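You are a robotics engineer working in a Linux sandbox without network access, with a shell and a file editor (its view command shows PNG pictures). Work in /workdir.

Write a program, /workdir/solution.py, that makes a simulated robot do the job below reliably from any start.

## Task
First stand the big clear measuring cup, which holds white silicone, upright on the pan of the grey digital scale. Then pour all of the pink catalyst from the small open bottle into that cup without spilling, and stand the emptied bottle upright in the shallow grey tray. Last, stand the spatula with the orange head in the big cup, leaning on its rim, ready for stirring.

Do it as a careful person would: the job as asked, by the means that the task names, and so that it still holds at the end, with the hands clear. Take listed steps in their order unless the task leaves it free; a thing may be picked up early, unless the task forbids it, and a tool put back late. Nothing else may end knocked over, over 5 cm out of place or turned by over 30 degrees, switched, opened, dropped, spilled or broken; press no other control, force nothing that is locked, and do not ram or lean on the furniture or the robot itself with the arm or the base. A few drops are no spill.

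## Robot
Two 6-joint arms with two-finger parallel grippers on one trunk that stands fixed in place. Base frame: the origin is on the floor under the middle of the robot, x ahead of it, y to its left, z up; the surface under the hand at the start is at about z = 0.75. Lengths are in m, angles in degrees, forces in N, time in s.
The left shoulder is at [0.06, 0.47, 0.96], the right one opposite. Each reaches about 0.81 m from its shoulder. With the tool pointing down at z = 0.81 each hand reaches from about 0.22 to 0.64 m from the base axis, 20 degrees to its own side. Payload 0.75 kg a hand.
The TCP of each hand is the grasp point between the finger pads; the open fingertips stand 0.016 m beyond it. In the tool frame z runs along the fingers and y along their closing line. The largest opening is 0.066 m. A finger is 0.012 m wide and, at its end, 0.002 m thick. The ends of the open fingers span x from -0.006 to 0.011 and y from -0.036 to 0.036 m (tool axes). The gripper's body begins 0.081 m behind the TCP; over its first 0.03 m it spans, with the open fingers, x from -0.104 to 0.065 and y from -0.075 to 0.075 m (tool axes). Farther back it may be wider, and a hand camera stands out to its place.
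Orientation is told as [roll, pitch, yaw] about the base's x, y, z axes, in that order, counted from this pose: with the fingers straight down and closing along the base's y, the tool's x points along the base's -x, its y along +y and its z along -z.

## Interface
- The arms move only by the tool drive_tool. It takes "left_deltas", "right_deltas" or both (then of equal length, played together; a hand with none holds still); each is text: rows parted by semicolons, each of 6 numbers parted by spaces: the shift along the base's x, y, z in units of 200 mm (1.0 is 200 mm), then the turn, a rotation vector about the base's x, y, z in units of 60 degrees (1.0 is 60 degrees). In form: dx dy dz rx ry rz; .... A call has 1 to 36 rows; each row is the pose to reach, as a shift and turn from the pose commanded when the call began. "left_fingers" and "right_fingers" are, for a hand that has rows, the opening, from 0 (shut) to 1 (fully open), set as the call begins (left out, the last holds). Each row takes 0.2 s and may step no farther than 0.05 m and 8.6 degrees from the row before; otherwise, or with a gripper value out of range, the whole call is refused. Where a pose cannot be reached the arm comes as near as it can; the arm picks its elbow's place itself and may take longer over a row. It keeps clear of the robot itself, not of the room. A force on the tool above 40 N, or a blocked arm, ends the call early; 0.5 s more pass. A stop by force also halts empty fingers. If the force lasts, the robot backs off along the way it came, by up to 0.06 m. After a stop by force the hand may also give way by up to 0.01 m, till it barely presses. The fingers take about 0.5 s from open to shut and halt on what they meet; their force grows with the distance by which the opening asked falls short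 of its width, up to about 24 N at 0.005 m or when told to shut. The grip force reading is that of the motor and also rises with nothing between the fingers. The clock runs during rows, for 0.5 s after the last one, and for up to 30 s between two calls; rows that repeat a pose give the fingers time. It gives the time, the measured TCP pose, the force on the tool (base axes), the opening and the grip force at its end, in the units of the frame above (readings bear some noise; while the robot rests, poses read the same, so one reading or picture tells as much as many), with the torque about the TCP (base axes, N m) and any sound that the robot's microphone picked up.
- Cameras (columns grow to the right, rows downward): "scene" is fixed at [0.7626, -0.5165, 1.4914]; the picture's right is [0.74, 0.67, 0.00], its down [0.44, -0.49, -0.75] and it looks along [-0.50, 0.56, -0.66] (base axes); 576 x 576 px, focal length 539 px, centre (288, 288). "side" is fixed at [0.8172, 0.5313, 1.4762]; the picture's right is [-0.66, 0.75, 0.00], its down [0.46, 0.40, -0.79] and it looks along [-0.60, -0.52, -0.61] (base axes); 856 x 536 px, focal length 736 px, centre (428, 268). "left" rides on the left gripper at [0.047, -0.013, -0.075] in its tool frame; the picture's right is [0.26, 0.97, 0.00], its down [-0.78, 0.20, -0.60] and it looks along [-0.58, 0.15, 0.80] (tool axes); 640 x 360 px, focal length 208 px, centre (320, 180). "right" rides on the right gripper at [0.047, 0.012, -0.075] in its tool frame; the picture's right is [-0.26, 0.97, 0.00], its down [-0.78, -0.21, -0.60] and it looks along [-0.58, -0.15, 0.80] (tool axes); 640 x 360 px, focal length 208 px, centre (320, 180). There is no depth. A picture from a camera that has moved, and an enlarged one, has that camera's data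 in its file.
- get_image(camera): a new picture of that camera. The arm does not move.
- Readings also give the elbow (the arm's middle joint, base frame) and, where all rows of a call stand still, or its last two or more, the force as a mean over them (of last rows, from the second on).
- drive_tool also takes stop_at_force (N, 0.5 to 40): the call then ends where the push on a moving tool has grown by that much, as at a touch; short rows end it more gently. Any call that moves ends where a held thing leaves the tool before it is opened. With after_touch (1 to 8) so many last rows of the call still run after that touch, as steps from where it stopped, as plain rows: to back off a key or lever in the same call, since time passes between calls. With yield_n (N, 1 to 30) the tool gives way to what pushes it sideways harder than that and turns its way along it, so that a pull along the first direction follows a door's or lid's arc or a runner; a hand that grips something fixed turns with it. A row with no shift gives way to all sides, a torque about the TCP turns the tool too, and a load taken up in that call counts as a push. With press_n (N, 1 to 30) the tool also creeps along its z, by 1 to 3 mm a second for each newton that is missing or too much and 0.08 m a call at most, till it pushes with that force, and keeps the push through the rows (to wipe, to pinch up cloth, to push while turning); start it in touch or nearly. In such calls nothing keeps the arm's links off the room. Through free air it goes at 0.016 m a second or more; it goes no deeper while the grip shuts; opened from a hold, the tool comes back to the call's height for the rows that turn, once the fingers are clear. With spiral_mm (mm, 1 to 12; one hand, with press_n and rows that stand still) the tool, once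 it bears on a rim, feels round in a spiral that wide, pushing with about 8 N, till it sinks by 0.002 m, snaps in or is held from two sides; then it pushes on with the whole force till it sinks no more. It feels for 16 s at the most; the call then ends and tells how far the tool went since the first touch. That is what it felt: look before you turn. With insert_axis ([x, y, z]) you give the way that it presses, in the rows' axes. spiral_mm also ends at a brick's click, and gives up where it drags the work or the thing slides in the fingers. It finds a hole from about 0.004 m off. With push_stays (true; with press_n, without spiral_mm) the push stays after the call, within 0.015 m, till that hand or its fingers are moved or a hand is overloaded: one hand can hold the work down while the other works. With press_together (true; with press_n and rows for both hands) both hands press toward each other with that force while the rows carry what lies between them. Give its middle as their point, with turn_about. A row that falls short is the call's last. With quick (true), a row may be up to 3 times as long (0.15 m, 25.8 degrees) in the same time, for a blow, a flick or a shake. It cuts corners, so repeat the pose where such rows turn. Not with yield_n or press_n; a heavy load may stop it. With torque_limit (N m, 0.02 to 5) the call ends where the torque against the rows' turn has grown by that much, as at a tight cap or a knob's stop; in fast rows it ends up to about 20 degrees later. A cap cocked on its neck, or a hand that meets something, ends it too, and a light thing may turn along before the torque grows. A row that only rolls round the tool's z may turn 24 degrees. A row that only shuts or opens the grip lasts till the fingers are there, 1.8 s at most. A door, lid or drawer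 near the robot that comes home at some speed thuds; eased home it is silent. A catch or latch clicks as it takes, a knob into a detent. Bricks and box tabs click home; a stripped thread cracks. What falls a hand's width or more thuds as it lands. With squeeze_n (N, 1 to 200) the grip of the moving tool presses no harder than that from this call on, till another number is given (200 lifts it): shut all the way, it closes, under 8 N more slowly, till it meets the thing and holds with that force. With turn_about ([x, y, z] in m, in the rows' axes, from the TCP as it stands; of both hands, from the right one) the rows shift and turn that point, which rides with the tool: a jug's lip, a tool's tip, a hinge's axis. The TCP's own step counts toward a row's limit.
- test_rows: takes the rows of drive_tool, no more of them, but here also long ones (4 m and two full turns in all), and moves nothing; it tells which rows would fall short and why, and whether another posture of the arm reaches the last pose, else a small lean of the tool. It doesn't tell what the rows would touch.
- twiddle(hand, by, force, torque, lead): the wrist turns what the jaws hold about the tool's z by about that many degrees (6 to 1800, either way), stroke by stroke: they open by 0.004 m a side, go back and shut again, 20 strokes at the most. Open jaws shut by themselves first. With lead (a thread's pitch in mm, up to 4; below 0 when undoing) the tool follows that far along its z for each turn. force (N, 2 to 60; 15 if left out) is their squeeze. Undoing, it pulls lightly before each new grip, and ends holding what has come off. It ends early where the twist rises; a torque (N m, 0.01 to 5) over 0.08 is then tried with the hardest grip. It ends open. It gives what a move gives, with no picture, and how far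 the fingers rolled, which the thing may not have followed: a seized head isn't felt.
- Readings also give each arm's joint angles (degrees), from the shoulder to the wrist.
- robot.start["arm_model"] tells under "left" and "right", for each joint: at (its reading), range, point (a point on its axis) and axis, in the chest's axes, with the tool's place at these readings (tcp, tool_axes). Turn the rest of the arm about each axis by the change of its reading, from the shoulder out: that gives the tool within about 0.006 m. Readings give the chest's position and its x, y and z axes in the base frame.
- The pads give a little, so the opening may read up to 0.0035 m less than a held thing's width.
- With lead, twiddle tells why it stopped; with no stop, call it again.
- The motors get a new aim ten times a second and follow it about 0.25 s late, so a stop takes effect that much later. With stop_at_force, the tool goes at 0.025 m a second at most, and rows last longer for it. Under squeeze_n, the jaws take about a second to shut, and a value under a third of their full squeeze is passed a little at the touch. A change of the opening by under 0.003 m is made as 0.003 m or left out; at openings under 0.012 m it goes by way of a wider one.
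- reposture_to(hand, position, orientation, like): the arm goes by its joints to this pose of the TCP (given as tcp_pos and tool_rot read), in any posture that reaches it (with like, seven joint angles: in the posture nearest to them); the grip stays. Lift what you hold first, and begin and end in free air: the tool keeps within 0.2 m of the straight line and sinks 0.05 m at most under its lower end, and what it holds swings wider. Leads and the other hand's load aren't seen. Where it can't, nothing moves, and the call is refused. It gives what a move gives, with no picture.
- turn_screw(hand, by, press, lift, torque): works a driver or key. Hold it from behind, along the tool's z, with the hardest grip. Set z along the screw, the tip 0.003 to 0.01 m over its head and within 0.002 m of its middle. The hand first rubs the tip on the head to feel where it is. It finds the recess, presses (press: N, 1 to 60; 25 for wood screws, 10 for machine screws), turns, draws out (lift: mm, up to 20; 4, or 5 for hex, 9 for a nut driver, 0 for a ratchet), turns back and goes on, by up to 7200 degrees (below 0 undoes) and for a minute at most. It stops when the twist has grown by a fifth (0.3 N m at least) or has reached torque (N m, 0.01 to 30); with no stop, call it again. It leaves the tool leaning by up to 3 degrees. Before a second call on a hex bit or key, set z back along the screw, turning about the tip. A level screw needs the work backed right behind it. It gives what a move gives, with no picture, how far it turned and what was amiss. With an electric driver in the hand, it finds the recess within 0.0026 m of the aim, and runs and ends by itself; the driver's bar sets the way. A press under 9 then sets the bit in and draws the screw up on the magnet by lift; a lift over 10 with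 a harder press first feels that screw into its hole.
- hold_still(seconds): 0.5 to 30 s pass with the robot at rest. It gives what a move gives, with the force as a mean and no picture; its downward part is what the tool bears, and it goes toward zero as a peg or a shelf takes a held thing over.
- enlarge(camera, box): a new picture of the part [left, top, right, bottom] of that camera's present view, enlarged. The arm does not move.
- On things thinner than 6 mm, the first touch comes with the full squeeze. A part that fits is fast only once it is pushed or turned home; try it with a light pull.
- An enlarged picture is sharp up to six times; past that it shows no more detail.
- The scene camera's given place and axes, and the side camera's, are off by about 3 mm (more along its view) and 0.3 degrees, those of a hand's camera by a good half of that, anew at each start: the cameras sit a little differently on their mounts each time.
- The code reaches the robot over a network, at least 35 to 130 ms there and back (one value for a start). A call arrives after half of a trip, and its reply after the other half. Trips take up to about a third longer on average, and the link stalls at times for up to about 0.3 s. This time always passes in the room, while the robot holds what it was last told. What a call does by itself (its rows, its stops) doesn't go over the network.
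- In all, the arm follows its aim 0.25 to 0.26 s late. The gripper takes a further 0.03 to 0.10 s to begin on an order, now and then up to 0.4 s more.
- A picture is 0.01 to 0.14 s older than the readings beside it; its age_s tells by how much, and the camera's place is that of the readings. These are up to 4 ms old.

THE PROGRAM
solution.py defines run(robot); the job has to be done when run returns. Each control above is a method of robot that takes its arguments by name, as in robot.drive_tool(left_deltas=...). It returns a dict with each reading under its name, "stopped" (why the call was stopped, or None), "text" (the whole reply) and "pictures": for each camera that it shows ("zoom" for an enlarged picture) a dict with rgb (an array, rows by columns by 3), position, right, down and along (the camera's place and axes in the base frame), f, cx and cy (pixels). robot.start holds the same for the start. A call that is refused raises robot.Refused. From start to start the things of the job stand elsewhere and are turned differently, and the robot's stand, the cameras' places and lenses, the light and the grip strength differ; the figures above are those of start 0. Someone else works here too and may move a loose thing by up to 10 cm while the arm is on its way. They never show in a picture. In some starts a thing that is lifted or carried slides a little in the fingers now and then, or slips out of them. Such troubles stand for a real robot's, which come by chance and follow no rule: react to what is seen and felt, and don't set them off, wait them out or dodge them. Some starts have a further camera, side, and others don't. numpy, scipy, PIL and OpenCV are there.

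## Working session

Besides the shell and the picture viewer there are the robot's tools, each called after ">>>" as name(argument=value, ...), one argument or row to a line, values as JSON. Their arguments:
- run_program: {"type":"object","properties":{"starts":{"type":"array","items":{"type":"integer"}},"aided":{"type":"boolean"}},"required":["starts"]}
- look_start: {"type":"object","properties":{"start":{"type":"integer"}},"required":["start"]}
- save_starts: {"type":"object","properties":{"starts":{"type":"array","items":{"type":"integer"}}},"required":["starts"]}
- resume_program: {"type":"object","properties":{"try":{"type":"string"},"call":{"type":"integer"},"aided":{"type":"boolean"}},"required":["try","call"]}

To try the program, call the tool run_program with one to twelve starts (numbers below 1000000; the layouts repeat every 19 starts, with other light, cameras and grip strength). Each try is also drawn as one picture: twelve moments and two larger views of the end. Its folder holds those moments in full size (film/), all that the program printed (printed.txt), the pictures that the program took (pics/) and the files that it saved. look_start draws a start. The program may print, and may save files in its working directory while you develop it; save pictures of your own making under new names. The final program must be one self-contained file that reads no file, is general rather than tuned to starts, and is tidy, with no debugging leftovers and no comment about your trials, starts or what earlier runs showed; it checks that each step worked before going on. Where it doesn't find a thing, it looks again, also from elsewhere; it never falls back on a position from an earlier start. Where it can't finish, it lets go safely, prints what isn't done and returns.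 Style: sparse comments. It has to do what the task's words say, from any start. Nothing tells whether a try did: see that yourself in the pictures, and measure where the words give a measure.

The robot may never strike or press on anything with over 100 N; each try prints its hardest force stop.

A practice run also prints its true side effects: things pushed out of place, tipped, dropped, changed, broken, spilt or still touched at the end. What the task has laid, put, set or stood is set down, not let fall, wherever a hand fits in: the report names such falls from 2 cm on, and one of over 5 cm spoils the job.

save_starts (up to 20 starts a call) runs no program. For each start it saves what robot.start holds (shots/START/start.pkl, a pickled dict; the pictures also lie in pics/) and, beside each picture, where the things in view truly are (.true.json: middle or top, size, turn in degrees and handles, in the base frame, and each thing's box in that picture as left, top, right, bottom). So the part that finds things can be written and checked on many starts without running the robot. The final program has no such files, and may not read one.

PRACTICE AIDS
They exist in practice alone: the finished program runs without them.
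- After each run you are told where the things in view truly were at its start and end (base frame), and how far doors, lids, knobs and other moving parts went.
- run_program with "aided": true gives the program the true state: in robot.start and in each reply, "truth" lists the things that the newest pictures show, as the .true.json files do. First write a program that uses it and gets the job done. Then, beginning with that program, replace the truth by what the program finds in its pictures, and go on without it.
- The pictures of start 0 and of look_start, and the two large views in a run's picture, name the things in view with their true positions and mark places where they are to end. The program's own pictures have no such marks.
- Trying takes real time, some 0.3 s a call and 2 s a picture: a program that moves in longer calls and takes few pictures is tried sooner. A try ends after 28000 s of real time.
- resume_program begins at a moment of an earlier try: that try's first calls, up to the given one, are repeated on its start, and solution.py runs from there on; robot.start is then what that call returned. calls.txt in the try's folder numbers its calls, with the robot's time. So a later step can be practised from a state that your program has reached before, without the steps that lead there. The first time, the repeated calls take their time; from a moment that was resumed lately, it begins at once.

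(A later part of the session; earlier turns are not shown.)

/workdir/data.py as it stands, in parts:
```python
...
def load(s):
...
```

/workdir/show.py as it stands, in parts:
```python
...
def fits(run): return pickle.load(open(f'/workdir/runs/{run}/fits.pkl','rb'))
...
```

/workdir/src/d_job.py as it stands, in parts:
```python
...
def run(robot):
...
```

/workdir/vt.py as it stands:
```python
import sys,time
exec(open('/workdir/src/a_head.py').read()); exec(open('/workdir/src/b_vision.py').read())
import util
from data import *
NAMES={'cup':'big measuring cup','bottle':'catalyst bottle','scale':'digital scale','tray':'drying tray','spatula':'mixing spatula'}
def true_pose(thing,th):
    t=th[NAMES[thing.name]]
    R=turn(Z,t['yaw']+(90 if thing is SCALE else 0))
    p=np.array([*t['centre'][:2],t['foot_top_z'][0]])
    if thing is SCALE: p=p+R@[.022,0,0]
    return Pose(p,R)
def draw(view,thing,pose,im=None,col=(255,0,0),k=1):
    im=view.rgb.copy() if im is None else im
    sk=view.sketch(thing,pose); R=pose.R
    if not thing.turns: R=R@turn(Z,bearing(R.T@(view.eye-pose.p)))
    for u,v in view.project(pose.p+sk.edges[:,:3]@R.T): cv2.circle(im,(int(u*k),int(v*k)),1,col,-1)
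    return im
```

```bash
cd /workdir; cat src/d_job.py src/z_debug.py; cat tr.sh show.py build.sh
```

```text
# ---------------------------------------------------------------- the job

CUP_GRIP, CUP_WALL = 0.092, 0.0445
BOTTLE_GRIP, BOTTLE_PITCH, POUR_PITCH = 0.06, 36, 5
SPATULA_GRIP = 0.16
WIDTHS = {"cup": (0.001, 0.012), "bottle": (0.036, 0.05), "spatula": (0.009, 0.019)}

Load = namedtuple("Load", "name source")


class Job:
    def __init__(self, robot):
        self.robot = robot
        self.left, self.right = Arm(robot, "left"), Arm(robot, "right")
        self.room = RoomCameras(robot)
        self.scale = self.cup = self.tray = self.grip = None
        self.loads = {self.left: None, self.right: None}

    # ------------------------------------------------------------ finding

    def floor(self, thing, x, y):
        if self.scale is None or thing is SCALE:
            return TABLE + 0 * x
        return TABLE + PAN_HEIGHT * (np.maximum(abs(x - self.scale.p[0]), abs(y - self.scale.p[1])) < PAN_HALF)

    def locate(self, thing, arm):
        pose = self.room.find(thing, self.floor)
        if pose is None:
            arm.park()
            pose = self.room.find(thing, self.floor) or arm.look_around(thing, self.floor)
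        if pose is None:
            raise Mishap(f"the {thing.name} is not to be found")
        return pose

    def visit(self, arm, thing, stance_for):
        """Goes to look at the thing with the hand's camera."""
        pose = self.locate(thing, arm)
        arm.travel(stance_for(pose))
        pose = arm.sight(thing, pose, learn=True)
        if pose is None:
            raise Mishap(f"the {thing.name} is not where it was")
        return pose

    @staticmethod
    def home_in(arm, thing, pose, stance_for):
        for _ in range(3):
            arm.settle(stance_for(pose), within=0.005)
            guess, pose = pose, arm.sight(thing, pose)
            if pose is None:
                raise Mishap(f"the {thing.name} is not where it was")
            if apart(pose.p, guess.p) < 0.008:
                break
        return pose

    def follow_up(self, thing, pose):
        """The thing's new place, if it has been moved."""
        now = self.room.find(thing, self.floor)
        return now if now and apart(now.p, pose.p) > 0.015 else pose

    # ------------------------------------------------------------ holding

    def grasp(self, arm, name):
        source = arm.wanted.copy()
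        arm.fingers(0)
        self.loads[arm] = Load(name, source)
        self.check_grip(arm)

    def holds(self, arm):
        load = self.loads[arm]
        return load is not None and WIDTHS[load.name][0] < arm.width < WIDTHS[load.name][1]

    def check_grip(self, arm):
        if not self.holds(arm):
            raise Mishap(f"the {self.loads[arm].name} is not in the grip")

    def release(self, arm, *openings):
        self.loads[arm] = None
        for opening in openings:
            arm.fingers(opening)

    def free(self, arm):
        """Puts back what the hand holds and takes the hand clear."""
        if self.holds(arm):
            source = self.loads[arm].source
            if apart(arm.p, source) > 0.03 or abs(arm.wanted[4] - source[4]) > 20:
                arm.withdraw()
                arm.go(arm.overhead(source), 0.6)
            arm.settle(source + 0.05 * UP, 0.6)
            arm.touch_down(source)
        if self.loads[arm]:
            self.release(arm, 1 if self.loads[arm].name == "bottle" else 0.6)
        arm.park()

    # ------------------------------------------------------------ steps

    def stand_cup_on_scale(self):
        arm = self.left

        def pinch(foot, side, above):
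            place = foot - turn(Z, side) @ arm.outward(foot) * CUP_WALL + (CUP_GRIP + above) * Z
            roll = wrap(90 - side + arm.heading(place) - arm.heading(foot))
            return stance(place, 90 - 4 * np.cos(np.radians(side)), roll)

        def side_for(cup):
            return 0 if apart(cup.p, arm.shoulder) > 0.25 and cup.p[0] > 0.27 else 180

        arm.fingers(0.6)
        self.scale = self.scale or self.visit(arm, SCALE, lambda scale: pinch(scale.p, 30, 0.12))
        cup = self.visit(arm, CUP, lambda cup: pinch(cup.p, side_for(cup), 0.085))
        side = side_for(cup) if abs(arm.wanted[4]) < 45 else 0 if arm.wanted[4] > 0 else 180
        cup = self.home_in(arm, CUP, cup, lambda cup: pinch(cup.p, side, 0.065))
        arm.settle(pinch(cup.p, side, 0), 0.5)
        height = arm.p[2] - cup.p[2] - CUP_GRIP
        self.grasp(arm, "cup")
        arm.rise(TABLE + PAN_HEIGHT + CUP_GRIP + 0.035, 0.4)
        self.check_grip(arm)
        self.scale = self.follow_up(SCALE, self.scale)
        pan = flat(self.scale.p) + (TABLE + PAN_HEIGHT) * Z
        arm.settle(pinch(pan, 0, height + 0.04), 0.5)
        self.check_grip(arm)
        arm.touch_down(pinch(pan, 0, height))
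        self.release(arm, 0.6)
        arm.settle(pinch(pan, 0, 0.08), 0.5, 0.015)
        cup = arm.sight(CUP, Pose(pan, np.eye(3)))
        if cup is None or apart(cup.p, pan) > 0.025:
            raise Mishap("the cup does not stand well on the pan")
        arm.park()

    def take_bottle(self, thing):
        arm = self.right

        def behind(bottle, distance):
            radius = max(apart(bottle.p, arm.shoulder) - distance, 0.29)
            place = arm.at(radius, arm.heading(bottle.p), bottle.p[2] + BOTTLE_GRIP + 0.25 * distance)
            return stance(place, BOTTLE_PITCH, 0)

        arm.fingers(1)
        bottle = self.visit(arm, thing, lambda bottle: behind(bottle, 0.1))
        bottle = self.home_in(arm, thing, bottle, lambda bottle: behind(bottle, 0.05))
        arm.settle(behind(bottle, 0), 0.4)
        self.grip = Pose(-arm.R.T @ Z * (arm.p[2] - bottle.p[2]), arm.frame(arm.wanted).T)
        self.grasp(arm, "bottle")
        arm.held(BARE_BOTTLE, self.grip)
        arm.rise(arm.p[2] + 0.03, 0.4)
        self.check_grip(arm)
        clear = arm.wanted[:3] - 0.02 * arm.outward(arm.p) - 0.015 * arm.leftward(arm.p)
        arm.settle(stance(flat(clear) + 1.0 * Z, BOTTLE_PITCH, 0), 0.5, 0.015)
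        self.check_grip(arm)

    def pour(self):
        arm = self.right

        def before(pose, back, above, pitch):
            return stance(pose.p - back * arm.outward(pose.p) + above * Z, pitch, -160)

        arm.fingers(1)
        self.tray = self.tray or self.visit(arm, TRAY, lambda tray: before(tray, 0.04, 0.2, 25))
        self.cup = self.cup or self.visit(arm, CUP, lambda cup: before(cup, 0.05, 0.22, POUR_PITCH))
        self.take_bottle(BOTTLE)

        def tipped(roll, above):
            spout = self.grip.p + self.grip.R[:, 2] * (BOTTLE_HEIGHT + 0.012)
            s = arm.bringing(spout, self.cup.p - 0.008 * arm.outward(self.cup.p), POUR_PITCH, roll)
            s[2] = self.cup.p[2] + CUP_HEIGHT + above
            return s

        arm.settle(tipped(0, 0.11), 0.5, 0.01)
        self.cup = self.follow_up(CUP, self.cup)
        arm.held(BARE_BOTTLE, self.grip)
        arm.go(tipped(-25, 0.095), 0.5)
        arm.settle(tipped(-50, 0.06), 0.5)
        for roll in range(-65, -171, -15):
            arm.correct(0.7)
            arm.go(tipped(roll, 0.06), 0.35)
        self.robot.hold_still(seconds=5)
        self.check_grip(arm)
        self.check_drained()
        arm.settle(tipped(-170, 0.11), 0.5, 0.015)
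        for roll in (-130, -90, -50, 0):
            arm.correct(0.7)
            arm.go(tipped(roll, 0.11))

    def check_drained(self):
        self.right.held(BARE_BOTTLE, self.grip)

    def stand_bottle_in_tray(self):
        arm = self.right

        def spot():
            shift = self.tray.R.T @ X * max(0.297 - self.tray.p[0], 0)
            shift = np.clip(shift * 1.5, [-0.04, -0.012, 0], [0.04, 0.012, 0])
            return flat(self.tray.p + self.tray.R @ shift) + (TABLE + TRAY_FLOOR) * Z

        def standing(above):
            return arm.bringing(self.grip.p, spot() + above * Z, BOTTLE_PITCH, 0)

        if not self.holds(arm):
            self.take_bottle(BARE_BOTTLE)
        arm.go(standing(0.19), 0.6)
        self.tray = self.follow_up(TRAY, self.tray)
        arm.held(BARE_BOTTLE, self.grip)
        arm.settle(standing(0.055), 0.6)
        self.check_grip(arm)
        arm.touch_down(standing(0))
        self.release(arm, 1)
        back = np.r_[-arm.outward(arm.p), 0, 0]
        arm.go(standing(0.055) + 0.03 * back, 0.4)
        arm.settle(standing(0.06) + 0.09 * back, 0.6, 0.015)
        bottle = arm.sight(BARE_BOTTLE, Pose(spot(), np.eye(3)))
        if bottle is None:
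            raise Mishap("the bottle does not stand in the tray")

    def stand_spatula_in_cup(self):
        arm = self.right

        def over(spatula, above):
            place = flat(spatula.p + spatula.R[:, 0] * (SPATULA_LENGTH / 2 - SPATULA_GRIP))
            roll = wrap(arm.heading(place) - bearing(spatula.R[:, 0]))
            return stance(place + (spatula.p[2] + FINGERTIP + above) * Z, 90, roll)

        arm.withdraw()
        arm.fingers(0.6)
        spatula = self.visit(arm, SPATULA, lambda spatula: over(spatula, 0.13))
        spatula = self.home_in(arm, SPATULA, spatula, lambda spatula: over(spatula, 0.055))
        arm.settle(over(spatula, 0.04))
        arm.touch_down(over(spatula, 0), 0.01)
        arm.go(arm.wanted + 0.004 * UP)
        self.grasp(arm, "spatula")
        grip = Pose(np.array([SPATULA_LENGTH / 2 - SPATULA_GRIP, 0, FINGERTIP]), FINGERS_DOWN)
        sign = 1 if arm.wanted[4] > 0 else -1
        arm.rise(0.81, 0.4)
        self.check_grip(arm)
        arm.withdraw()
        arm.go(stance(arm.at(0.42, arm.heading(arm.p), 1.06), 90, sign * 165))
        cup = self.cup = self.follow_up(MIXTURE, self.cup)

        def tip_at(height, lean, aside=0.0, back=0.0, pitch=3):
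            tip = grip.p + grip.R @ [SPATULA_LENGTH / 2, 0, 0.004]
            place = cup.p + height * Z - back * arm.outward(cup.p) + sign * aside * arm.leftward(cup.p)
            return arm.bringing(tip, place, pitch, sign * (180 - lean))

        arm.go(stance(arm.at(0.45, arm.heading(cup.p), 1.13), 15, sign * 165), 0.7)
        grip = arm.held(SPATULA, grip) or grip
        cup = self.home_in(arm, MIXTURE, cup, lambda _: tip_at(CUP_HEIGHT + 0.035, 15, back=0.09, pitch=15))
        self.check_grip(arm)
        arm.settle(tip_at(CUP_HEIGHT + 0.03, 15), 0.5)
        arm.settle(tip_at(0.07, 15, 0.005), 0.4)
        arm.touch_down(tip_at(0.009, 19, 0.012))
        arm.go(arm.wanted + 0.004 * UP)
        take_view(self.robot, "right")
        self.release(arm, 0.3, 0.4, 0.55, 0.7)
        back = np.r_[-arm.outward(cup.p), 0, 0]
        arm.go(arm.wanted + 0.05 * back + 0.015 * UP, 0.3)
        arm.settle(arm.wanted + 0.07 * back + 0.05 * UP + [0, 0, 0, 10, 0], within=0.02)
        take_view(self.robot, "right")
        arm.park()


def run(robot):
    job = Job(robot)
    job.left.park()
    job.right.park()
    for step in (job.stand_cup_on_scale, job.pour, job.stand_bottle_in_tray, job.stand_spatula_in_cup):
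        for _ in range(2):
            try:
                step()
                break
            except Mishap:
                job.free(job.left if step == job.stand_cup_on_scale else job.right)
        else:
            return


# ================================================================ DEBUG HARNESS
import traceback, pickle, time
np.set_printoptions(suppress=True, linewidth=250, precision=3)
_S = dict(n=0, truth={}, t=0, log=[], fits=[], last=None, lines=[], track=[])
_NAMES = {'big measuring cup': 'cup', 'catalyst bottle': 'bottle', 'drying tray': 'tray', 'mixing spatula': 'spatula', 'digital scale': 'scale'}
def _say(*a):
    _S['lines'].append('%6.1f ' % _S['t'] + ' '.join(str(x) for x in a))
class _Robot:
    def __init__(s, r):
        s._r = r; s.start = r.start; s.Refused = r.Refused; s._note(r.start)
        if globals().get('_NO_SIDE'):
            s.start = dict(r.start, pictures={k: v for k, v in r.start['pictures'].items() if k != 'side'})
    def _note(s, r):
        _S['t'] = r.get('t', _S['t'])
        for t in r.get('truth', []):
            if t['name'] in _NAMES:
                k = _NAMES[t['name']]; o = _S['truth'].get(k)
                if o is None or np.abs(np.subtract(o['centre'], t['centre'])).max() > .0015 or abs(o['tilt'] - t['tilt']) > 1:
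                    _say('      TRUE', k, t['centre'], 'yaw', t['yaw'], 'tilt', t['tilt']); _S['truth'][k] = t
    def __getattr__(s, name):
        def call(**kw):
            r = getattr(s._r, name)(**kw); s._note(r); _S['calls'] = _S.get('calls', 0) + 1
            if name in ('get_image', 'enlarge'):
                _S['n'] += 1; _S['last'] = kw['camera'] + ('+' if name == 'enlarge' else '')
            extra = {k: v for k, v in r.items() if not any(x in k for x in ('allow', 'left_', 'right_', 'chest', 'truth', 'pictures', 'text', 'stopped', 'age')) and k != 't'}
            if r.get('stopped') or (extra and name not in ('get_image', 'enlarge')): _say('  !!', name, r.get('stopped'), extra)
            _S['reply'] = r; _S['track'].append((_S['t'], name, dict(_S['truth']), [(a.p, a.R, a.width) for a in _S.get('arms', [])]))
            return r
        return call
def _wrap(cls, name, after):
    f = getattr(cls, name)
    def g(self, *a, **k):
        r = f(self, *a, **k); after(self, r, *a, **k); return r
    setattr(cls, name, g)
def _view(self, r, picture): self.n, self.cam = _S['n'], _S['last']
_wrap(View, '__init__', _view)
def _fit(self, r, thing, guess, *a, **k):
    _S['fits'].append((self.n, self.cam, thing.name, tuple(guess), tuple(r[0]), float(r[1]), a, k, dict(_S['truth']), self.eye, self.axes))
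    if self.cam not in ('scene', 'side'):
        _say('    fit', self.n, self.cam, thing.name, '%.2f' % r[1], 'seen %.2f' % self.share_seen(thing, r[0]), r[0].p, 'up', np.degrees(r[0].R[:2, 2]).round(1), 'yaw %.0f' % bearing(r[0].R[:, 0]))
_wrap(View, 'fit', _fit)
def _go(self, r, s, *a, **k):
    rr = _S['reply']
    _say('        go', self.side[0], s, 'err', ((self.p - s[:3]) * 1000).round(1), 'off', (self.offset * [1000, 1000, 1000, 1, 1]).round(0), 'F', rr[self.side + '_contact_force'], 'w', self.width, 'q', np.round(self.joints).astype(int), '#%d' % _S['calls'])
_wrap(Arm, 'go', _go)
_wrap(Arm, 'swing', _go)
_wrap(Arm, 'fingers', lambda s, r, o: _say('  fingers', s.side, o, s.width))
_wrap(Arm, 'touch_down', lambda s, r, *a, **k: _say('  touch', s.side, round(r * 1000, 1)))
_wrap(Hand, 'sight', lambda s, r, t, *a, **k: _say('  sight', t.name, r and r.p))
_wrap(Hand, 'learn', lambda s, r, *a: _say('  learn', s.side, np.degrees(s.errors[:6]).round(1), (s.errors[6:] * 1000).round(1)))
_wrap(Hand, 'held', lambda s, r, t, g: _say('  held', t.name, r and ((r.p - g.p) * 1000).round(1), 'turn', r and Rotation.from_matrix(r.R @ g.R.T).as_rotvec(degrees=True).round(1)))
_wrap(RoomCameras, 'find', lambda s, r, t, *a, **k: _say('  find', t.name, r and r.p))
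_wrap(Job, '__init__', lambda s, r, *a: _S.update(arms=[s.left, s.right]))
for _n in ('stand_cup_on_scale', 'pour', 'stand_bottle_in_tray', 'stand_spatula_in_cup'): _wrap(Job, _n, lambda s, r, _n=_n: _say('DONE', _n))
_init = Mishap.__init__
def _mishap(self, *a): _init(self, *a); _say('MISHAP', *a)
Mishap.__init__ = _mishap
_run = run
def run(robot):
    t0 = time.time()
    try:
        _run(_Robot(robot))
    except Exception:
        _say('CRASH', traceback.format_exc())
    open('trace.txt', 'w').write('\n'.join(_S['lines']) + '\n')
    pickle.dump(_S['track'], open('track.pkl', 'wb'))
    pickle.dump(_S['fits'], open('fits.pkl', 'wb'))
    print('t', _S['t'], 'real %.0f' % (time.time() - t0), 'pics', _S['n'], 'done', sum('DONE' in l for l in _S['lines']), [l.strip()[:70] for l in _S['lines'] if 'MISHAP' in l or 'CRASH' in l][:5])
# tr.sh run [from] [to] : condensed trace (-a as 4th arg: with moves)
f=/workdir/runs/$1/trace.txt
python - "$f" "${2:-0}" "${3:-9999}" "$4" <<'P'
import sys,re
L=open(sys.argv[1]).read().split('\n'); out=[]; pend={}
for l in L:
    try: t=float(l.split()[0])
    except: 
        if l.strip() and 'File' in l and 'solution' in l: out.append(l.strip())
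        elif re.match(r'\S+(Error|Mishap)',l): out.append(l[:200])
        continue
    if not float(sys.argv[2])<=t<=float(sys.argv[3]): continue
    l=re.sub(r' +',' ',l).strip().replace('[ ','[').replace(' ]',']')
    if sys.argv[4]!='-a':
        if ' go ' in l or '+ ' in l: continue
        if 'TRUE' in l: pend[l.split()[2]]=l; continue
        out+=pend.values(); pend={}
    else: l=re.sub(r' F \[.*?\]','',l)
    out.append(l[:170])
print('\n'.join(out+list(pend.values())))
P
"""show.py run n n n ... : pictures with guess (blue) and fit (red)"""
from vt import *
import pickle,glob
def fits(run): return pickle.load(open(f'/workdir/runs/{run}/fits.pkl','rb'))
THINGS={t.name:t for t in globals().values() if isinstance(t,Thing)}
def overlay(run,n,plain=False):
    F=util.runpics(run); p=util.loadpic(F[n]); v=View(p); im=v.rgb.copy()
    for f in [f for f in fits(run) if f[0]==n][-1:]:
        if f[0]==n and not plain and f[2] in THINGS:
            v.eye,v.axes=f[9],f[10]
            if '-g' in sys.argv: im=draw(v,THINGS[f[2]],Pose(*f[3]),im,(0,0,255))
            im=draw(v,THINGS[f[2]],Pose(*f[4]),im); cv2.putText(im,'%s %.2f'%(f[2],f[5]),(5,45),0,.6,(255,0,0),2)
    cv2.putText(im,'%s #%d'%(run,n),(5,20),0,.6,(255,0,0),2)
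    k=min(640/im.shape[1],400/im.shape[0]); return cv2.resize(im,None,fx=k,fy=k,interpolation=cv2.INTER_AREA) if k<1 else im
if __name__=='__main__':
    ims=[]
    for a in sys.argv[1:]:
        if 'start' in a: run=a
        elif a[0]!='-': ims.append(overlay(run,int(a),'-p' in sys.argv))
    util.save('z',ims,2 if len(ims)<=4 else 3)
cd /workdir
cat src/a_head.py src/b_vision.py src/c_arm.py src/d_job.py > solution.py
[ "$1" = final ] || cat src/z_debug.py >> solution.py
[ "$1" = noside ] && echo "_NO_SIDE = True" >> solution.py
python -c "import ast;ast.parse(open('solution.py').read())"; wc -l solution.py
```

```bash
cd /workdir; sh tr.sh 013_start0 190 250 -a | cut -c1-190 | head -90
```

```text
191.1 go r [0.253 -0.155 0.91 36. 0.] err [0. 0.5 -9.7] off [7. -1. 5. -0. 3.] w 0.0655 q [58 -6 0 149 1 -16 2] #128
193.3 go r [0.253 -0.155 1.06 36. 0.] err [10.6 1.8 -11.2] off [7. -1. 5. -0. 3.] w 0.0655 q [57 -25 0 132 0 21 2] #129
194.8 fingers right 0.6 0.0395
194.8 fit 48 scene+ spatula 1.89 seen 1.00 [0.365 -0.273 0.75] up [0. 0.] yaw 175
194.8 fit 49 side+ spatula 1.77 seen 1.00 [0.367 -0.271 0.75] up [0. 0.] yaw 173
194.8 find spatula [0.366 -0.272 0.75]
200.7 go r [0.416 -0.277 1.06 90. -146.538] err [7.6 -1.7 -7.8] off [0. 0. 3. 0. 0.] w 0.0395 q [29 9 0 79 0 93 -146] #135
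202.9 go r [0.416 -0.277 0.896 90. -146.538] err [-2.5 -2.9 4.8] off [-8. 2. 11. -0. 1.] w 0.0395 q [29 14 0 102 0 64 -146] #136
202.9 fit 50 right spatula 1.91 seen 1.00 [0.376 -0.276 0.744] up [-1.2 0.5] yaw 173
202.9 learn right [0.6 0.3 -0.2 -1.8 -0.4 -2.2] [-0.9 2.7 0.4 -0.4 2. 0.4]
202.9 fit 50 right spatula 1.92 seen 1.00 [0.368 -0.271 0.748] up [-0.1 -0.] yaw 174
202.9 sight spatula [0.368 -0.271 0.748]
205.0 go r [0.418 -0.277 0.819 90. -145.425] err [-6.8 3.9 8.8] off [-8. 2. 11. -0. 1.] w 0.0395 q [29 22 0 107 0 52 -145] #138
206.0 go r [0.418 -0.277 0.819 90. -145.425] err [-1.5 1.1 0.8] off [-1. -2. 2. -0. 5.] w 0.0395 q [28 23 0 107 0 50 -140] #139
206.0 TRUE spatula [0.355, -0.274, 0.754] yaw 175.0 tilt 0
206.0 fit 51 right spatula 1.92 seen 1.00 [0.363 -0.272 0.749] up [-0. 0.] yaw 173
206.0 sight spatula [0.363 -0.272 0.749]
207.3 TRUE spatula [0.31, -0.278, 0.754] yaw 175.0 tilt 0
207.3 go r [0.412 -0.278 0.805 90. -144.672] err [-0.4 -0. 0.7] off [-1. -2. 2. -0. 5.] w 0.0395 q [28 24 0 108 0 48 -140] #141
208.5 go r [0.412 -0.278 0.783 90. -144.672] err [-0.5 -0. 0.8] off [-1. -2. 2. -0. 5.] w 0.0395 q [28 27 0 109 0 44 -140] #142
209.5 go r [0.412 -0.278 0.775 90. -144.672] err [-1. 0.3 -0.5] off [-1. -2. 1. -0. 5.] w 0.0395 q [28 28 0 109 0 43 -140] #143
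210.4 go r [0.412 -0.278 0.771 90. -144.672] err [-1.5 0.2 -1.7] off [-1. -2. 1. -0. 5.] w 0.0395 q [28 29 0 109 0 42 -140] #144
211.4 go r [0.412 -0.278 0.767 90. -144.672] err [-1.3 0.5 -1.] off [-1. -2. 1. -0. 5.] w 0.0395 q [28 30 0 109 0 42 -140] #145
212.4 go r [0.412 -0.278 0.763 90. -144.672] err [-1.1 0.8 2.8] off [-1. -2. 1. -0. 5.] w 0.0387 q [28 30 0 109 0 41 -140] #146
213.4 go r [0.412 -0.278 0.759 90. -144.672] err [-0.9 1.1 6.6] off [-1. -2. 1. -0. 5.] w 0.0382 q [28 30 0 109 0 41 -140] #147
213.4 touch right 0.6
214.4 go r [0.412 -0.278 0.763 90. -144.672] err [-0.9 1.1 2.6] off [-1. -2. 1. -0. 5.] w 0.0382 q [28 30 0 109 0 41 -140] #148
216.0 TRUE spatula [0.31, -0.27, 0.754] yaw 177.0 tilt 0
216.0 fingers right 0 0.015
217.8 TRUE spatula [0.303, -0.276, 0.785] yaw 177.0 tilt 3
217.8 go r [0.412 -0.278 0.81 90. -144.672] err [-8.1 -2.3 -17.2] off [-1. -2. 1. -0. 5.] w 0.015 q [29 26 0 109 0 48 -140] #150
219.0 TRUE spatula [0.311, -0.274, 0.798] yaw 177.0 tilt 1
219.0 go r [0.412 -0.278 0.81 90. -144.672] err [0. -0.3 -0.1] off [7. 0. 18. -2. 4.] w 0.015 q [28 24 0 108 0 48 -140] #151
220.6 TRUE spatula [0.315, -0.272, 0.897] yaw 176.0 tilt 1
220.6 go r [0.412 -0.278 0.91 90. -144.672] err [3.9 0.6 -1.2] off [7. 0. 18. -2. 4.] w 0.015 q [28 14 0 101 0 65 -140] #152
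222.8 TRUE spatula [0.322, -0.267, 1.048] yaw 175.0 tilt 2
222.8 go r [0.412 -0.278 1.06 90. -144.672] err [10.8 3.9 -0.] off [7. 0. 18. -2. 4.] w 0.015 q [28 10 0 77 0 93 -140] #153
224.7 TRUE spatula [0.339, -0.297, 1.058] yaw -165.0 tilt 2
224.7 go r [0.43 -0.27 1.06 90. -165.] err [8. 1.4 12.2] off [7. 0. 18. -2. 4.] w 0.015 q [28 12 0 72 0 95 -160] #154
224.7 fit 54 scene+ cup with catalyst 0.59 seen 0.91 [0.396 0.104 0.775] up [0. 0.] yaw 0
224.7 fit 55 side+ cup with catalyst 0.65 seen 0.98 [0.397 0.106 0.775] up [0. 0.] yaw 0
224.7 find cup with catalyst [0.397 0.105 0.775]
233.5 TRUE spatula [0.271, -0.077, 1.038] yaw -159.0 tilt 75
233.5 go r [0.289 -0.082 1.13 15. -165.] err [6.9 9.6 5.9] off [7. 0. 18. -2. 4.] w 0.0147 q [58 -16 0 121 -5 0 -156] #159
233.5 fit 56 right spatula 1.27 seen 0.62 [0.287 -0.066 1.081] up [-29. -45.9] yaw -160
233.5 held spatula [-4.2 3.1 -0.9] turn [-2.4 -3.5 -0.6]
236.1 TRUE spatula [0.379, 0.039, 1.001] yaw -164.0 tilt 76
236.1 go r [0.404 0.032 1.09 15. -165.] err [-0.4 8.4 8.5] off [7. 0. 18. -2. 4.] w 0.0147 q [55 14 0 93 2 -3 -163] #161
237.1 TRUE spatula [0.381, 0.031, 0.99] yaw -161.0 tilt 75
237.1 go r [0.404 0.032 1.09 15. -165.] err [2.4 2.5 -2.5] off [8. -8. 10. -1. 4.] w 0.0147 q [55 14 0 95 0 -4 -162] #162
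237.1 fit 57 right cup with catalyst 0.17 seen 0.62 [0.394 0.106 0.778] up [-0.1 -0.3] yaw -0
237.1 sight cup with catalyst None
237.1 MISHAP the cup with catalyst is not where it was
245.1 TRUE spatula [0.32, -0.276, 1.051] yaw 174.0 tilt 2
245.9 go r [0.412 -0.278 1.06 90. -144.672] err [9.1 -6.5 3.9] off [8. -8. 10. -1. 4.] w 0.0147 q [27 8 0 78 0 93 -141] #165
```

```bash
cd /workdir; sh tr.sh 013_start9 180 215 -a | cut -c1-190 | tail -40; ls runs/013_start0 runs/013_start0/film
```

```text
192.3 fit 50 right spatula 1.93 seen 1.00 [0.351 -0.183 0.75] up [-0.1 0.1] yaw -172
192.3 sight spatula [0.351 -0.183 0.75]
194.1 go r [0.401 -0.176 0.821 90. -147.04] err [4.8 -4.5 6.7] off [8. -5. 5. -1. 5.] w 0.04 q [40 29 0 95 0 55 -142] #133
195.1 go r [0.401 -0.176 0.821 90. -147.04] err [-1. -2.8 -3.2] off [3. -1. -2. -1. 4.] w 0.04 q [40 30 0 95 0 55 -143] #134
195.1 fit 51 right spatula 1.90 seen 1.00 [0.352 -0.185 0.75] up [-0.1 0.] yaw -173
195.1 sight spatula [0.352 -0.185 0.75]
196.3 TRUE spatula [0.288, -0.166, 0.754] yaw -170.0 tilt 0
196.3 go r [0.402 -0.179 0.806 90. -146.968] err [-0.8 0.3 -0.7] off [3. -1. -2. -1. 4.] w 0.04 q [40 32 0 95 0 53 -142] #136
197.5 go r [0.402 -0.179 0.784 90. -146.968] err [-0.7 0.6 -0.4] off [3. -1. -2. -1. 4.] w 0.04 q [40 34 0 96 0 50 -142] #137
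198.5 go r [0.402 -0.179 0.776 90. -146.968] err [-0.3 0.8 -1.2] off [3. -1. -2. -1. 4.] w 0.04 q [40 35 0 96 0 49 -142] #138
199.4 go r [0.402 -0.179 0.772 90. -146.968] err [-0.4 0.7 -1.2] off [3. -1. -2. -1. 4.] w 0.04 q [40 36 0 96 0 48 -142] #139
200.4 go r [0.402 -0.179 0.768 90. -146.968] err [-0.3 0.5 1.1] off [3. -1. -2. -1. 4.] w 0.04 q [40 36 0 96 0 48 -142] #140
201.4 go r [0.402 -0.179 0.764 90. -146.968] err [-0.2 0.7 5.] off [3. -1. -2. -1. 4.] w 0.0394 q [40 36 0 96 0 48 -142] #141
201.4 touch right 3.0
202.4 go r [0.402 -0.179 0.768 90. -146.968] err [-0.2 0.7 1.] off [3. -1. -2. -1. 4.] w 0.0394 q [40 36 0 96 0 48 -142] #142
204.0 fingers right 0 0.0
204.0 MISHAP the spatula is not in the grip
205.5 fingers right 0.6 0.037
207.5 go r [0.402 -0.179 0.91 90. -146.968] err [-3.1 -5.8 -24.4] off [3. -1. -2. -1. 4.] w 0.04 q [40 25 0 90 0 68 -143] #145
208.7 go r [0.402 -0.179 0.91 90. -146.968] err [0.8 1.1 -0.2] off [6. 5. 22. -4. 4.] w 0.04 q [40 22 0 88 0 69 -142] #146
210.7 go r [0.402 -0.179 1.06 90. -146.968] err [6.1 5.3 9.9] off [6. 5. 22. -4. 4.] w 0.04 q [40 19 0 62 0 96 -142] #147
213.2 go r [0.296 -0.428 1.08 90. 0.] err [1.8 -1.5 -0.] off [0. 0. 3. 0. 0.] w 0.04 q [10 -21 0 108 0 95 0] #148
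214.6 fingers right 0.6 0.04
214.6 fit 54 scene+ spatula 1.86 seen 1.00 [0.289 -0.161 0.75] up [0. 0.] yaw -170
214.6 fit 55 side+ spatula 1.83 seen 0.69 [0.286 -0.165 0.75] up [0. 0.] yaw -171
214.6 find spatula [0.287 -0.163 0.75]
File "solution.py", line 905, in run
File "solution.py", line 945, in g
File "solution.py", line 883, in stand_spatula_in_cup
File "solution.py", line 689, in home_in
<run_path>.Mishap: the cup with catalyst is not where it was
File "solution.py", line 974, in run
File "solution.py", line 908, in run
File "solution.py", line 730, in free
File "solution.py", line 718, in release
File "solution.py", line 945, in g
File "solution.py", line 627, in fingers
File "solution.py", line 544, in send
File "solution.py", line 536, in call
<run_path>.Mishap: stopped in row 1 (right hand): the force on the tool passed its limit at 49 N (the readings are from after the stop); the commanded pose is now the measured one
runs/013_start0:
calls.txt
film
film.png
fits.pkl
pics
printed.txt
solution.py
trace.txt
track.pkl

runs/013_start0/film:
00_0s.png
01_14s.png
02_38s.png
03_66s.png
04_84s.png
05_110s.png
06_131s.png
07_165s.png
08_195s.png
09_237s.png
10_284s.png
11_342s.png
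```

```bash
cd /workdir; sh tr.sh 013_start4 185 222 -a | cut -c1-150 | grep -v "fit\|learn" | head -40; echo; sh tr.sh 013_start4 245 300 | cut -c1-150 | head -30; echo;  sh tr.sh 013_start9 213 280 | cut -c1-150 | head -40
```

```text
185.3 TRUE bottle [0.326, -0.024, 0.808] yaw 16.0 tilt 1
185.3 TRUE tray [0.327, -0.019, 0.761] yaw 15.0 tilt 0
185.3 go r [0.327 -0.019 0.807 36. 0.] err [3.4 2.8 7.6] off [-1. 8. -4. 0. -4.] w 0.0406 q [60 33 0 116 1 -22 -5] #125
185.3 touch right 1.6
186.9 fingers right 1 0.0655
189.1 go r [0.312 -0.045 0.868 36. 0.] err [1.5 2.6 -12.5] off [-1. 8. -4. 0. -4.] w 0.0655 q [60 22 0 123 0 -17 -4] #127
190.8 go r [0.281 -0.097 0.873 36. 0.] err [2.2 2.4 -10.] off [-1. 8. -4. 0. -4.] w 0.0655 q [60 14 0 136 0 -22 -4] #128
190.8 sight empty bottle [0.334 -0.016 0.755]
190.8 DONE stand_bottle_in_tray
192.3 go r [0.281 -0.097 0.91 36. 0.] err [-0.8 -1. -12.6] off [-1. 8. -4. 0. -4.] w 0.0655 q [60 7 0 136 0 -14 -4] #130
194.3 go r [0.281 -0.097 1.06 36. 0.] err [-1.1 4.8 -15.] off [-1. 8. -4. 0. -4.] w 0.0655 q [60 -11 0 121 1 18 -4] #131
195.9 fingers right 0.6 0.0395
195.9 find spatula [0.499 -0.263 0.75]
202.0 go r [0.479 -0.279 1.06 90. -172.668] err [-3.1 0.9 4.1] off [0. 0. 3. 0. 0.] w 0.0395 q [25 21 0 61 0 98 -173] #137
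204.4 go r [0.547 -0.248 0.896 90. -172.668] err [-2.1 -1.5 -0.3] off [3. -1. -1. 1. -3.] w 0.0395 q [24 42 0 58 0 82 -174] #138
204.4 sight spatula [0.498 -0.264 0.75]
206.1 go r [0.546 -0.249 0.821 90. -173.71] err [1.7 2.5 3.3] off [3. -1. -1. 1. -3.] w 0.0395 q [24 46 0 64 0 70 -174] #140
207.1 go r [0.546 -0.249 0.821 90. -173.71] err [1.1 0.7 -1.2] off [1. -3. -4. 1. -6.] w 0.0395 q [24 47 0 65 0 70 -174] #141
208.1 go r [0.546 -0.249 0.821 90. -173.71] err [-0.8 -0.4 -3.3] off [0. -4. -3. 1. -10.] w 0.0395 q [24 47 0 65 0 70 -174] #142
209.2 go r [0.546 -0.249 0.821 90. -173.71] err [-1.5 -0.5 -3.6] off [1. -4. 0. 1. -12.] w 0.0395 q [24 47 0 65 0 70 -174] #143
209.2 sight spatula [0.499 -0.264 0.751]
210.5 go r [0.546 -0.247 0.807 90. -174.427] err [0.7 -1.8 4.] off [1. -4. 0. 1. -12.] w 0.0395 q [24 47 0 65 0 69 -174] #145
211.4 go r [0.546 -0.247 0.807 90. -174.427] err [0.2 -1.4 -0.] off [0. -2. -4. 1. -12.] w 0.0395 q [24 48 0 66 0 68 -174] #146
212.4 go r [0.546 -0.247 0.807 90. -174.427] err [-0.7 -0.3 -2.] off [0. -0. -4. 1. -12.] w 0.0395 q [24 48 0 66 0 68 -174] #147
213.4 go r [0.546 -0.247 0.807 90. -174.427] err [-0.8 0.1 -2.1] off [1. -0. -2. 1. -12.] w 0.0395 q [24 48 0 66 0 68 -174] #148
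214.6 go r [0.546 -0.247 0.785 90. -174.427] err [-0.2 1.2 1.] off [1. -0. -2. 1. -12.] w 0.0395 q [24 50 0 66 0 66 -174] #149
215.6 go r [0.546 -0.247 0.777 90. -174.427] err [0.4 1.2 0.4] off [1. -0. -3. 1. -12.] w 0.0395 q [24 51 0 66 0 65 -174] #150
216.6 go r [0.546 -0.247 0.773 90. -174.427] err [0.1 1.3 0.7] off [1. -0. -3. 1. -12.] w 0.0395 q [24 51 0 66 0 64 -174] #151
217.7 go r [0.546 -0.247 0.769 90. -174.427] err [0.2 1.2 3.7] off [1. -0. -3. 1. -12.] w 0.0395 q [24 51 0 66 0 64 -174] #152
218.7 go r [0.546 -0.247 0.765 90. -174.427] err [0.3 1.2 7.8] off [1. -0. -3. 1. -12.] w 0.0395 q [24 51 0 66 0 64 -174] #153
218.7 touch right 5.8
219.7 go r [0.546 -0.247 0.769 90. -174.427] err [0.3 1.2 3.7] off [1. -0. -3. 1. -12.] w 0.0395 q [24 51 0 66 0 65 -174] #154
221.2 TRUE spatula [0.499, -0.262, 0.754] yaw -165.0 tilt 1
221.2 fingers right 0 0.0134

265.5 TRUE spatula [0.5, -0.259, 0.756] yaw -167.0 tilt 3
267.4 touch right 3.1
269.0 TRUE spatula [0.501, -0.258, 0.754] yaw -166.0 tilt 0
269.0 fingers right 0.6 0.0386
278.8 fingers right 0.6 0.0392
278.8 find spatula [0.501 -0.257 0.75]
286.5 fit 62 right spatula 1.92 seen 1.00 [0.501 -0.259 0.75] up [-0.1 -0.] yaw -166
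286.5 learn right [-0.5 -0.6 0.5 2.2 -1.5 2.5] [-2. -0.2 3.1 3.5 -1.1 -2.3]
286.5 fit 62 right spatula 1.92 seen 1.00 [0.501 -0.258 0.75] up [-0.1 -0.] yaw -166
286.5 sight spatula [0.501 -0.258 0.75]
288.4 fit 63 right spatula 1.92 seen 1.00 [0.501 -0.257 0.75] up [-0. -0.] yaw -166
288.4 sight spatula [0.501 -0.257 0.75]
290.6 TRUE spatula [0.436, -0.28, 0.754] yaw -167.0 tilt 0
295.9 touch right 5.7
298.5 fingers right 0 0.0
298.5 MISHAP the spatula is not in the grip

214.6 fingers right 0.6 0.04
214.6 find spatula [0.287 -0.163 0.75]
221.8 fit 56 right spatula 1.92 seen 1.00 [0.285 -0.162 0.75] up [-0.1 -0.] yaw -172
221.8 learn right [0.9 0.1 -0.3 -1.7 0.7 -3.6] [0.6 -0.2 0.9 2.8 2.6 0.2]
221.8 fit 56 right spatula 1.92 seen 1.00 [0.286 -0.163 0.75] up [-0.1 0.] yaw -171
221.8 sight spatula [0.286 -0.163 0.75]
224.6 fit 57 right spatula 1.91 seen 1.00 [0.287 -0.164 0.75] up [-0. 0.] yaw -172
224.6 sight spatula [0.287 -0.164 0.75]
230.8 touch right 2.5
233.4 fingers right 0 0.0132
242.1 TRUE spatula [0.31, -0.181, 1.048] yaw -148.0 tilt 5
242.1 find cup with catalyst [0.391 0.148 0.775]
249.8 TRUE spatula [0.271, -0.051, 1.078] yaw -167.0 tilt 78
249.8 fit 62 right spatula 2.15 seen 0.72 [0.273 -0.048 1.081] up [-30.1 -47.5] yaw -177
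249.8 held spatula [-1.3 2.8 6.9] turn [-2.9 5. 0.1]
253.4 TRUE spatula [0.387, 0.074, 1.034] yaw -170.0 tilt 78
253.4 fit 63 right cup with catalyst 0.15 seen 0.47 [0.385 0.154 0.778] up [0.1 -0.4] yaw 0
253.4 sight cup with catalyst None
253.4 MISHAP the cup with catalyst is not where it was
273.9 TRUE spatula [0.295, -0.167, 0.754] yaw -169.0 tilt 1
273.9 touch right 0.4
274.7 TRUE spatula [0.296, -0.169, 0.754] yaw -170.0 tilt 0
274.7 !! drive_tool stopped in row 1 (right hand): the force on the tool passed its limit at 49 N (the readings are from after the stop); the commande
274.7 MISHAP stopped in row 1 (right hand): the force on the tool passed its limit at 49 N (the readings are from after the stop); the commanded pose 
274.7 CRASH Traceback (most recent call last):
File "solution.py", line 905, in run
File "solution.py", line 945, in g
File "solution.py", line 883, in stand_spatula_in_cup
File "solution.py", line 689, in home_in
<run_path>.Mishap: the cup with catalyst is not where it was
File "solution.py", line 974, in run
File "solution.py", line 908, in run
File "solution.py", line 730, in free
File "solution.py", line 718, in release
File "solution.py", line 945, in g
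File "solution.py", line 627, in fingers
File "solution.py", line 544, in send
File "solution.py", line 536, in call
<run_path>.Mishap: stopped in row 1 (right hand): the force on the tool passed its limit at 49 N (the readings are from after the stop); the commanded
```

```bash
cd /workdir; python show.py 013_start0 51 56 57 013_start4 57 2>&1 | tail -2; cat runs/013_start0/printed.txt | tail
```

```text
t 341.8 real 837 pics 69 done 3 ['237.1 MISHAP the cup with catalyst is not where it was', '311.1 MISHAP the cup with catalyst is not where it was']
```

View /workdir/my/z.png

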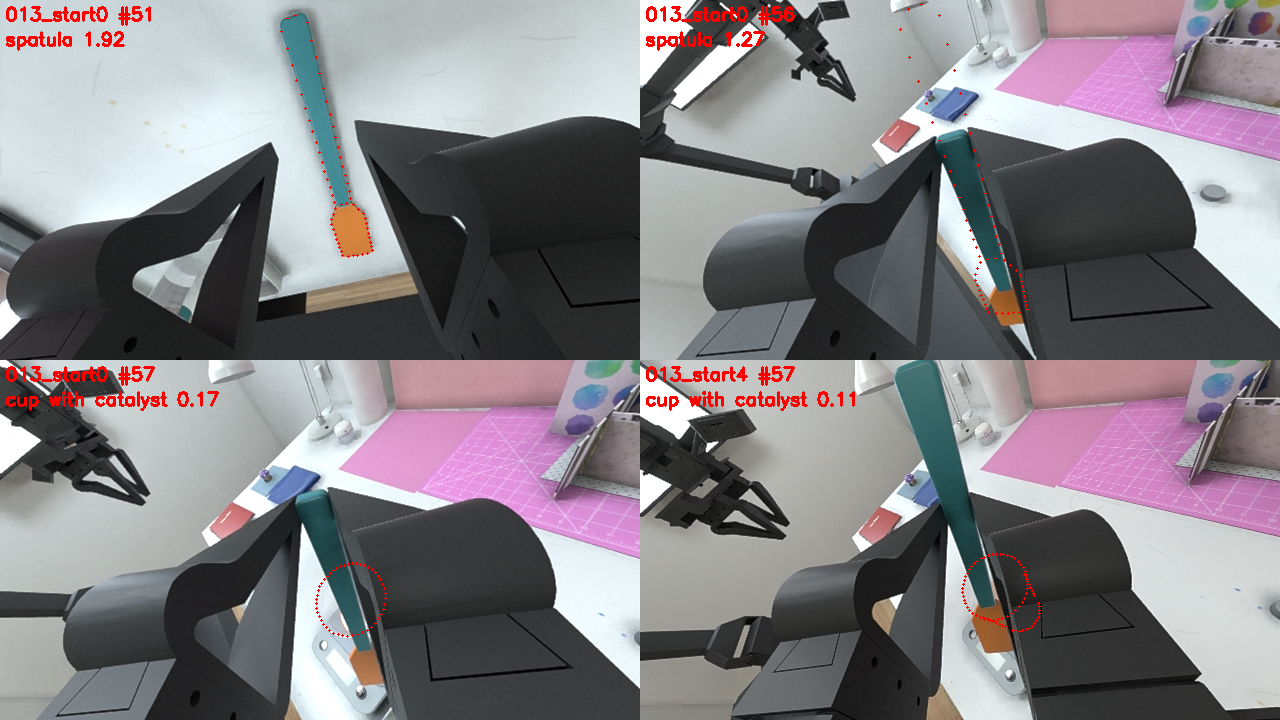

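```bash
cd /workdir; sh tr.sh 013_start0 80 190 | grep "fit\|held" | cut -c1-130; python - <<'E'
import pickle,subprocess
F=pickle.load(open('runs/013_start0/fits.pkl','rb'))
n=[f[0] for f in F if f[2]=='empty bottle' and f[1]=='right']
print(n)
subprocess.run(['python','show.py','013_start0']+[str(k) for k in n[:6]])
E
```

```text
88.0 fit 31 right bottle 0.69 seen 1.00 [0.467 -0.201 0.749] up [0.9 -1.3] yaw -1
88.0 fit 31 right bottle 0.70 seen 1.00 [0.462 -0.196 0.749] up [0.7 -1.1] yaw 0
90.8 fit 32 right bottle 0.82 seen 1.00 [0.461 -0.197 0.749] up [0.9 -0.7] yaw 0
97.9 fit 33 right empty bottle 0.57 seen 1.00 [0.464 -0.197 0.751] up [2.3 0.8] yaw 1
97.9 held empty bottle [-2.6 -1. 1.4] turn [-0.3 2.2 0.4]
110.4 fit 38 right empty bottle 0.63 seen 0.97 [0.427 0.148 0.964] up [-14.3 -26.2] yaw 22
110.4 held empty bottle [-3.6 -0.8 3.1] turn [-0.9 -0.3 1.2]
147.1 fit 39 right empty bottle 0.49 seen 1.00 [0.448 0.153 0.999] up [-26.4 -26.1] yaw 103
147.1 held empty bottle [-1.9 1. 1.3] turn [-0.9 2.1 1.1]
165.3 fit 44 right empty bottle 0.52 seen 1.00 [0.308 -0.079 0.967] up [0.5 -0.2] yaw 23
165.3 held empty bottle [-1.4 -0.7 0.5] turn [-0.6 1.7 0.7]
189.5 fit 45 right empty bottle 0.54 seen 1.00 [0.304 -0.067 0.756] up [0.7 -0.7] yaw 0
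[33, 38, 39, 44, 45]
```

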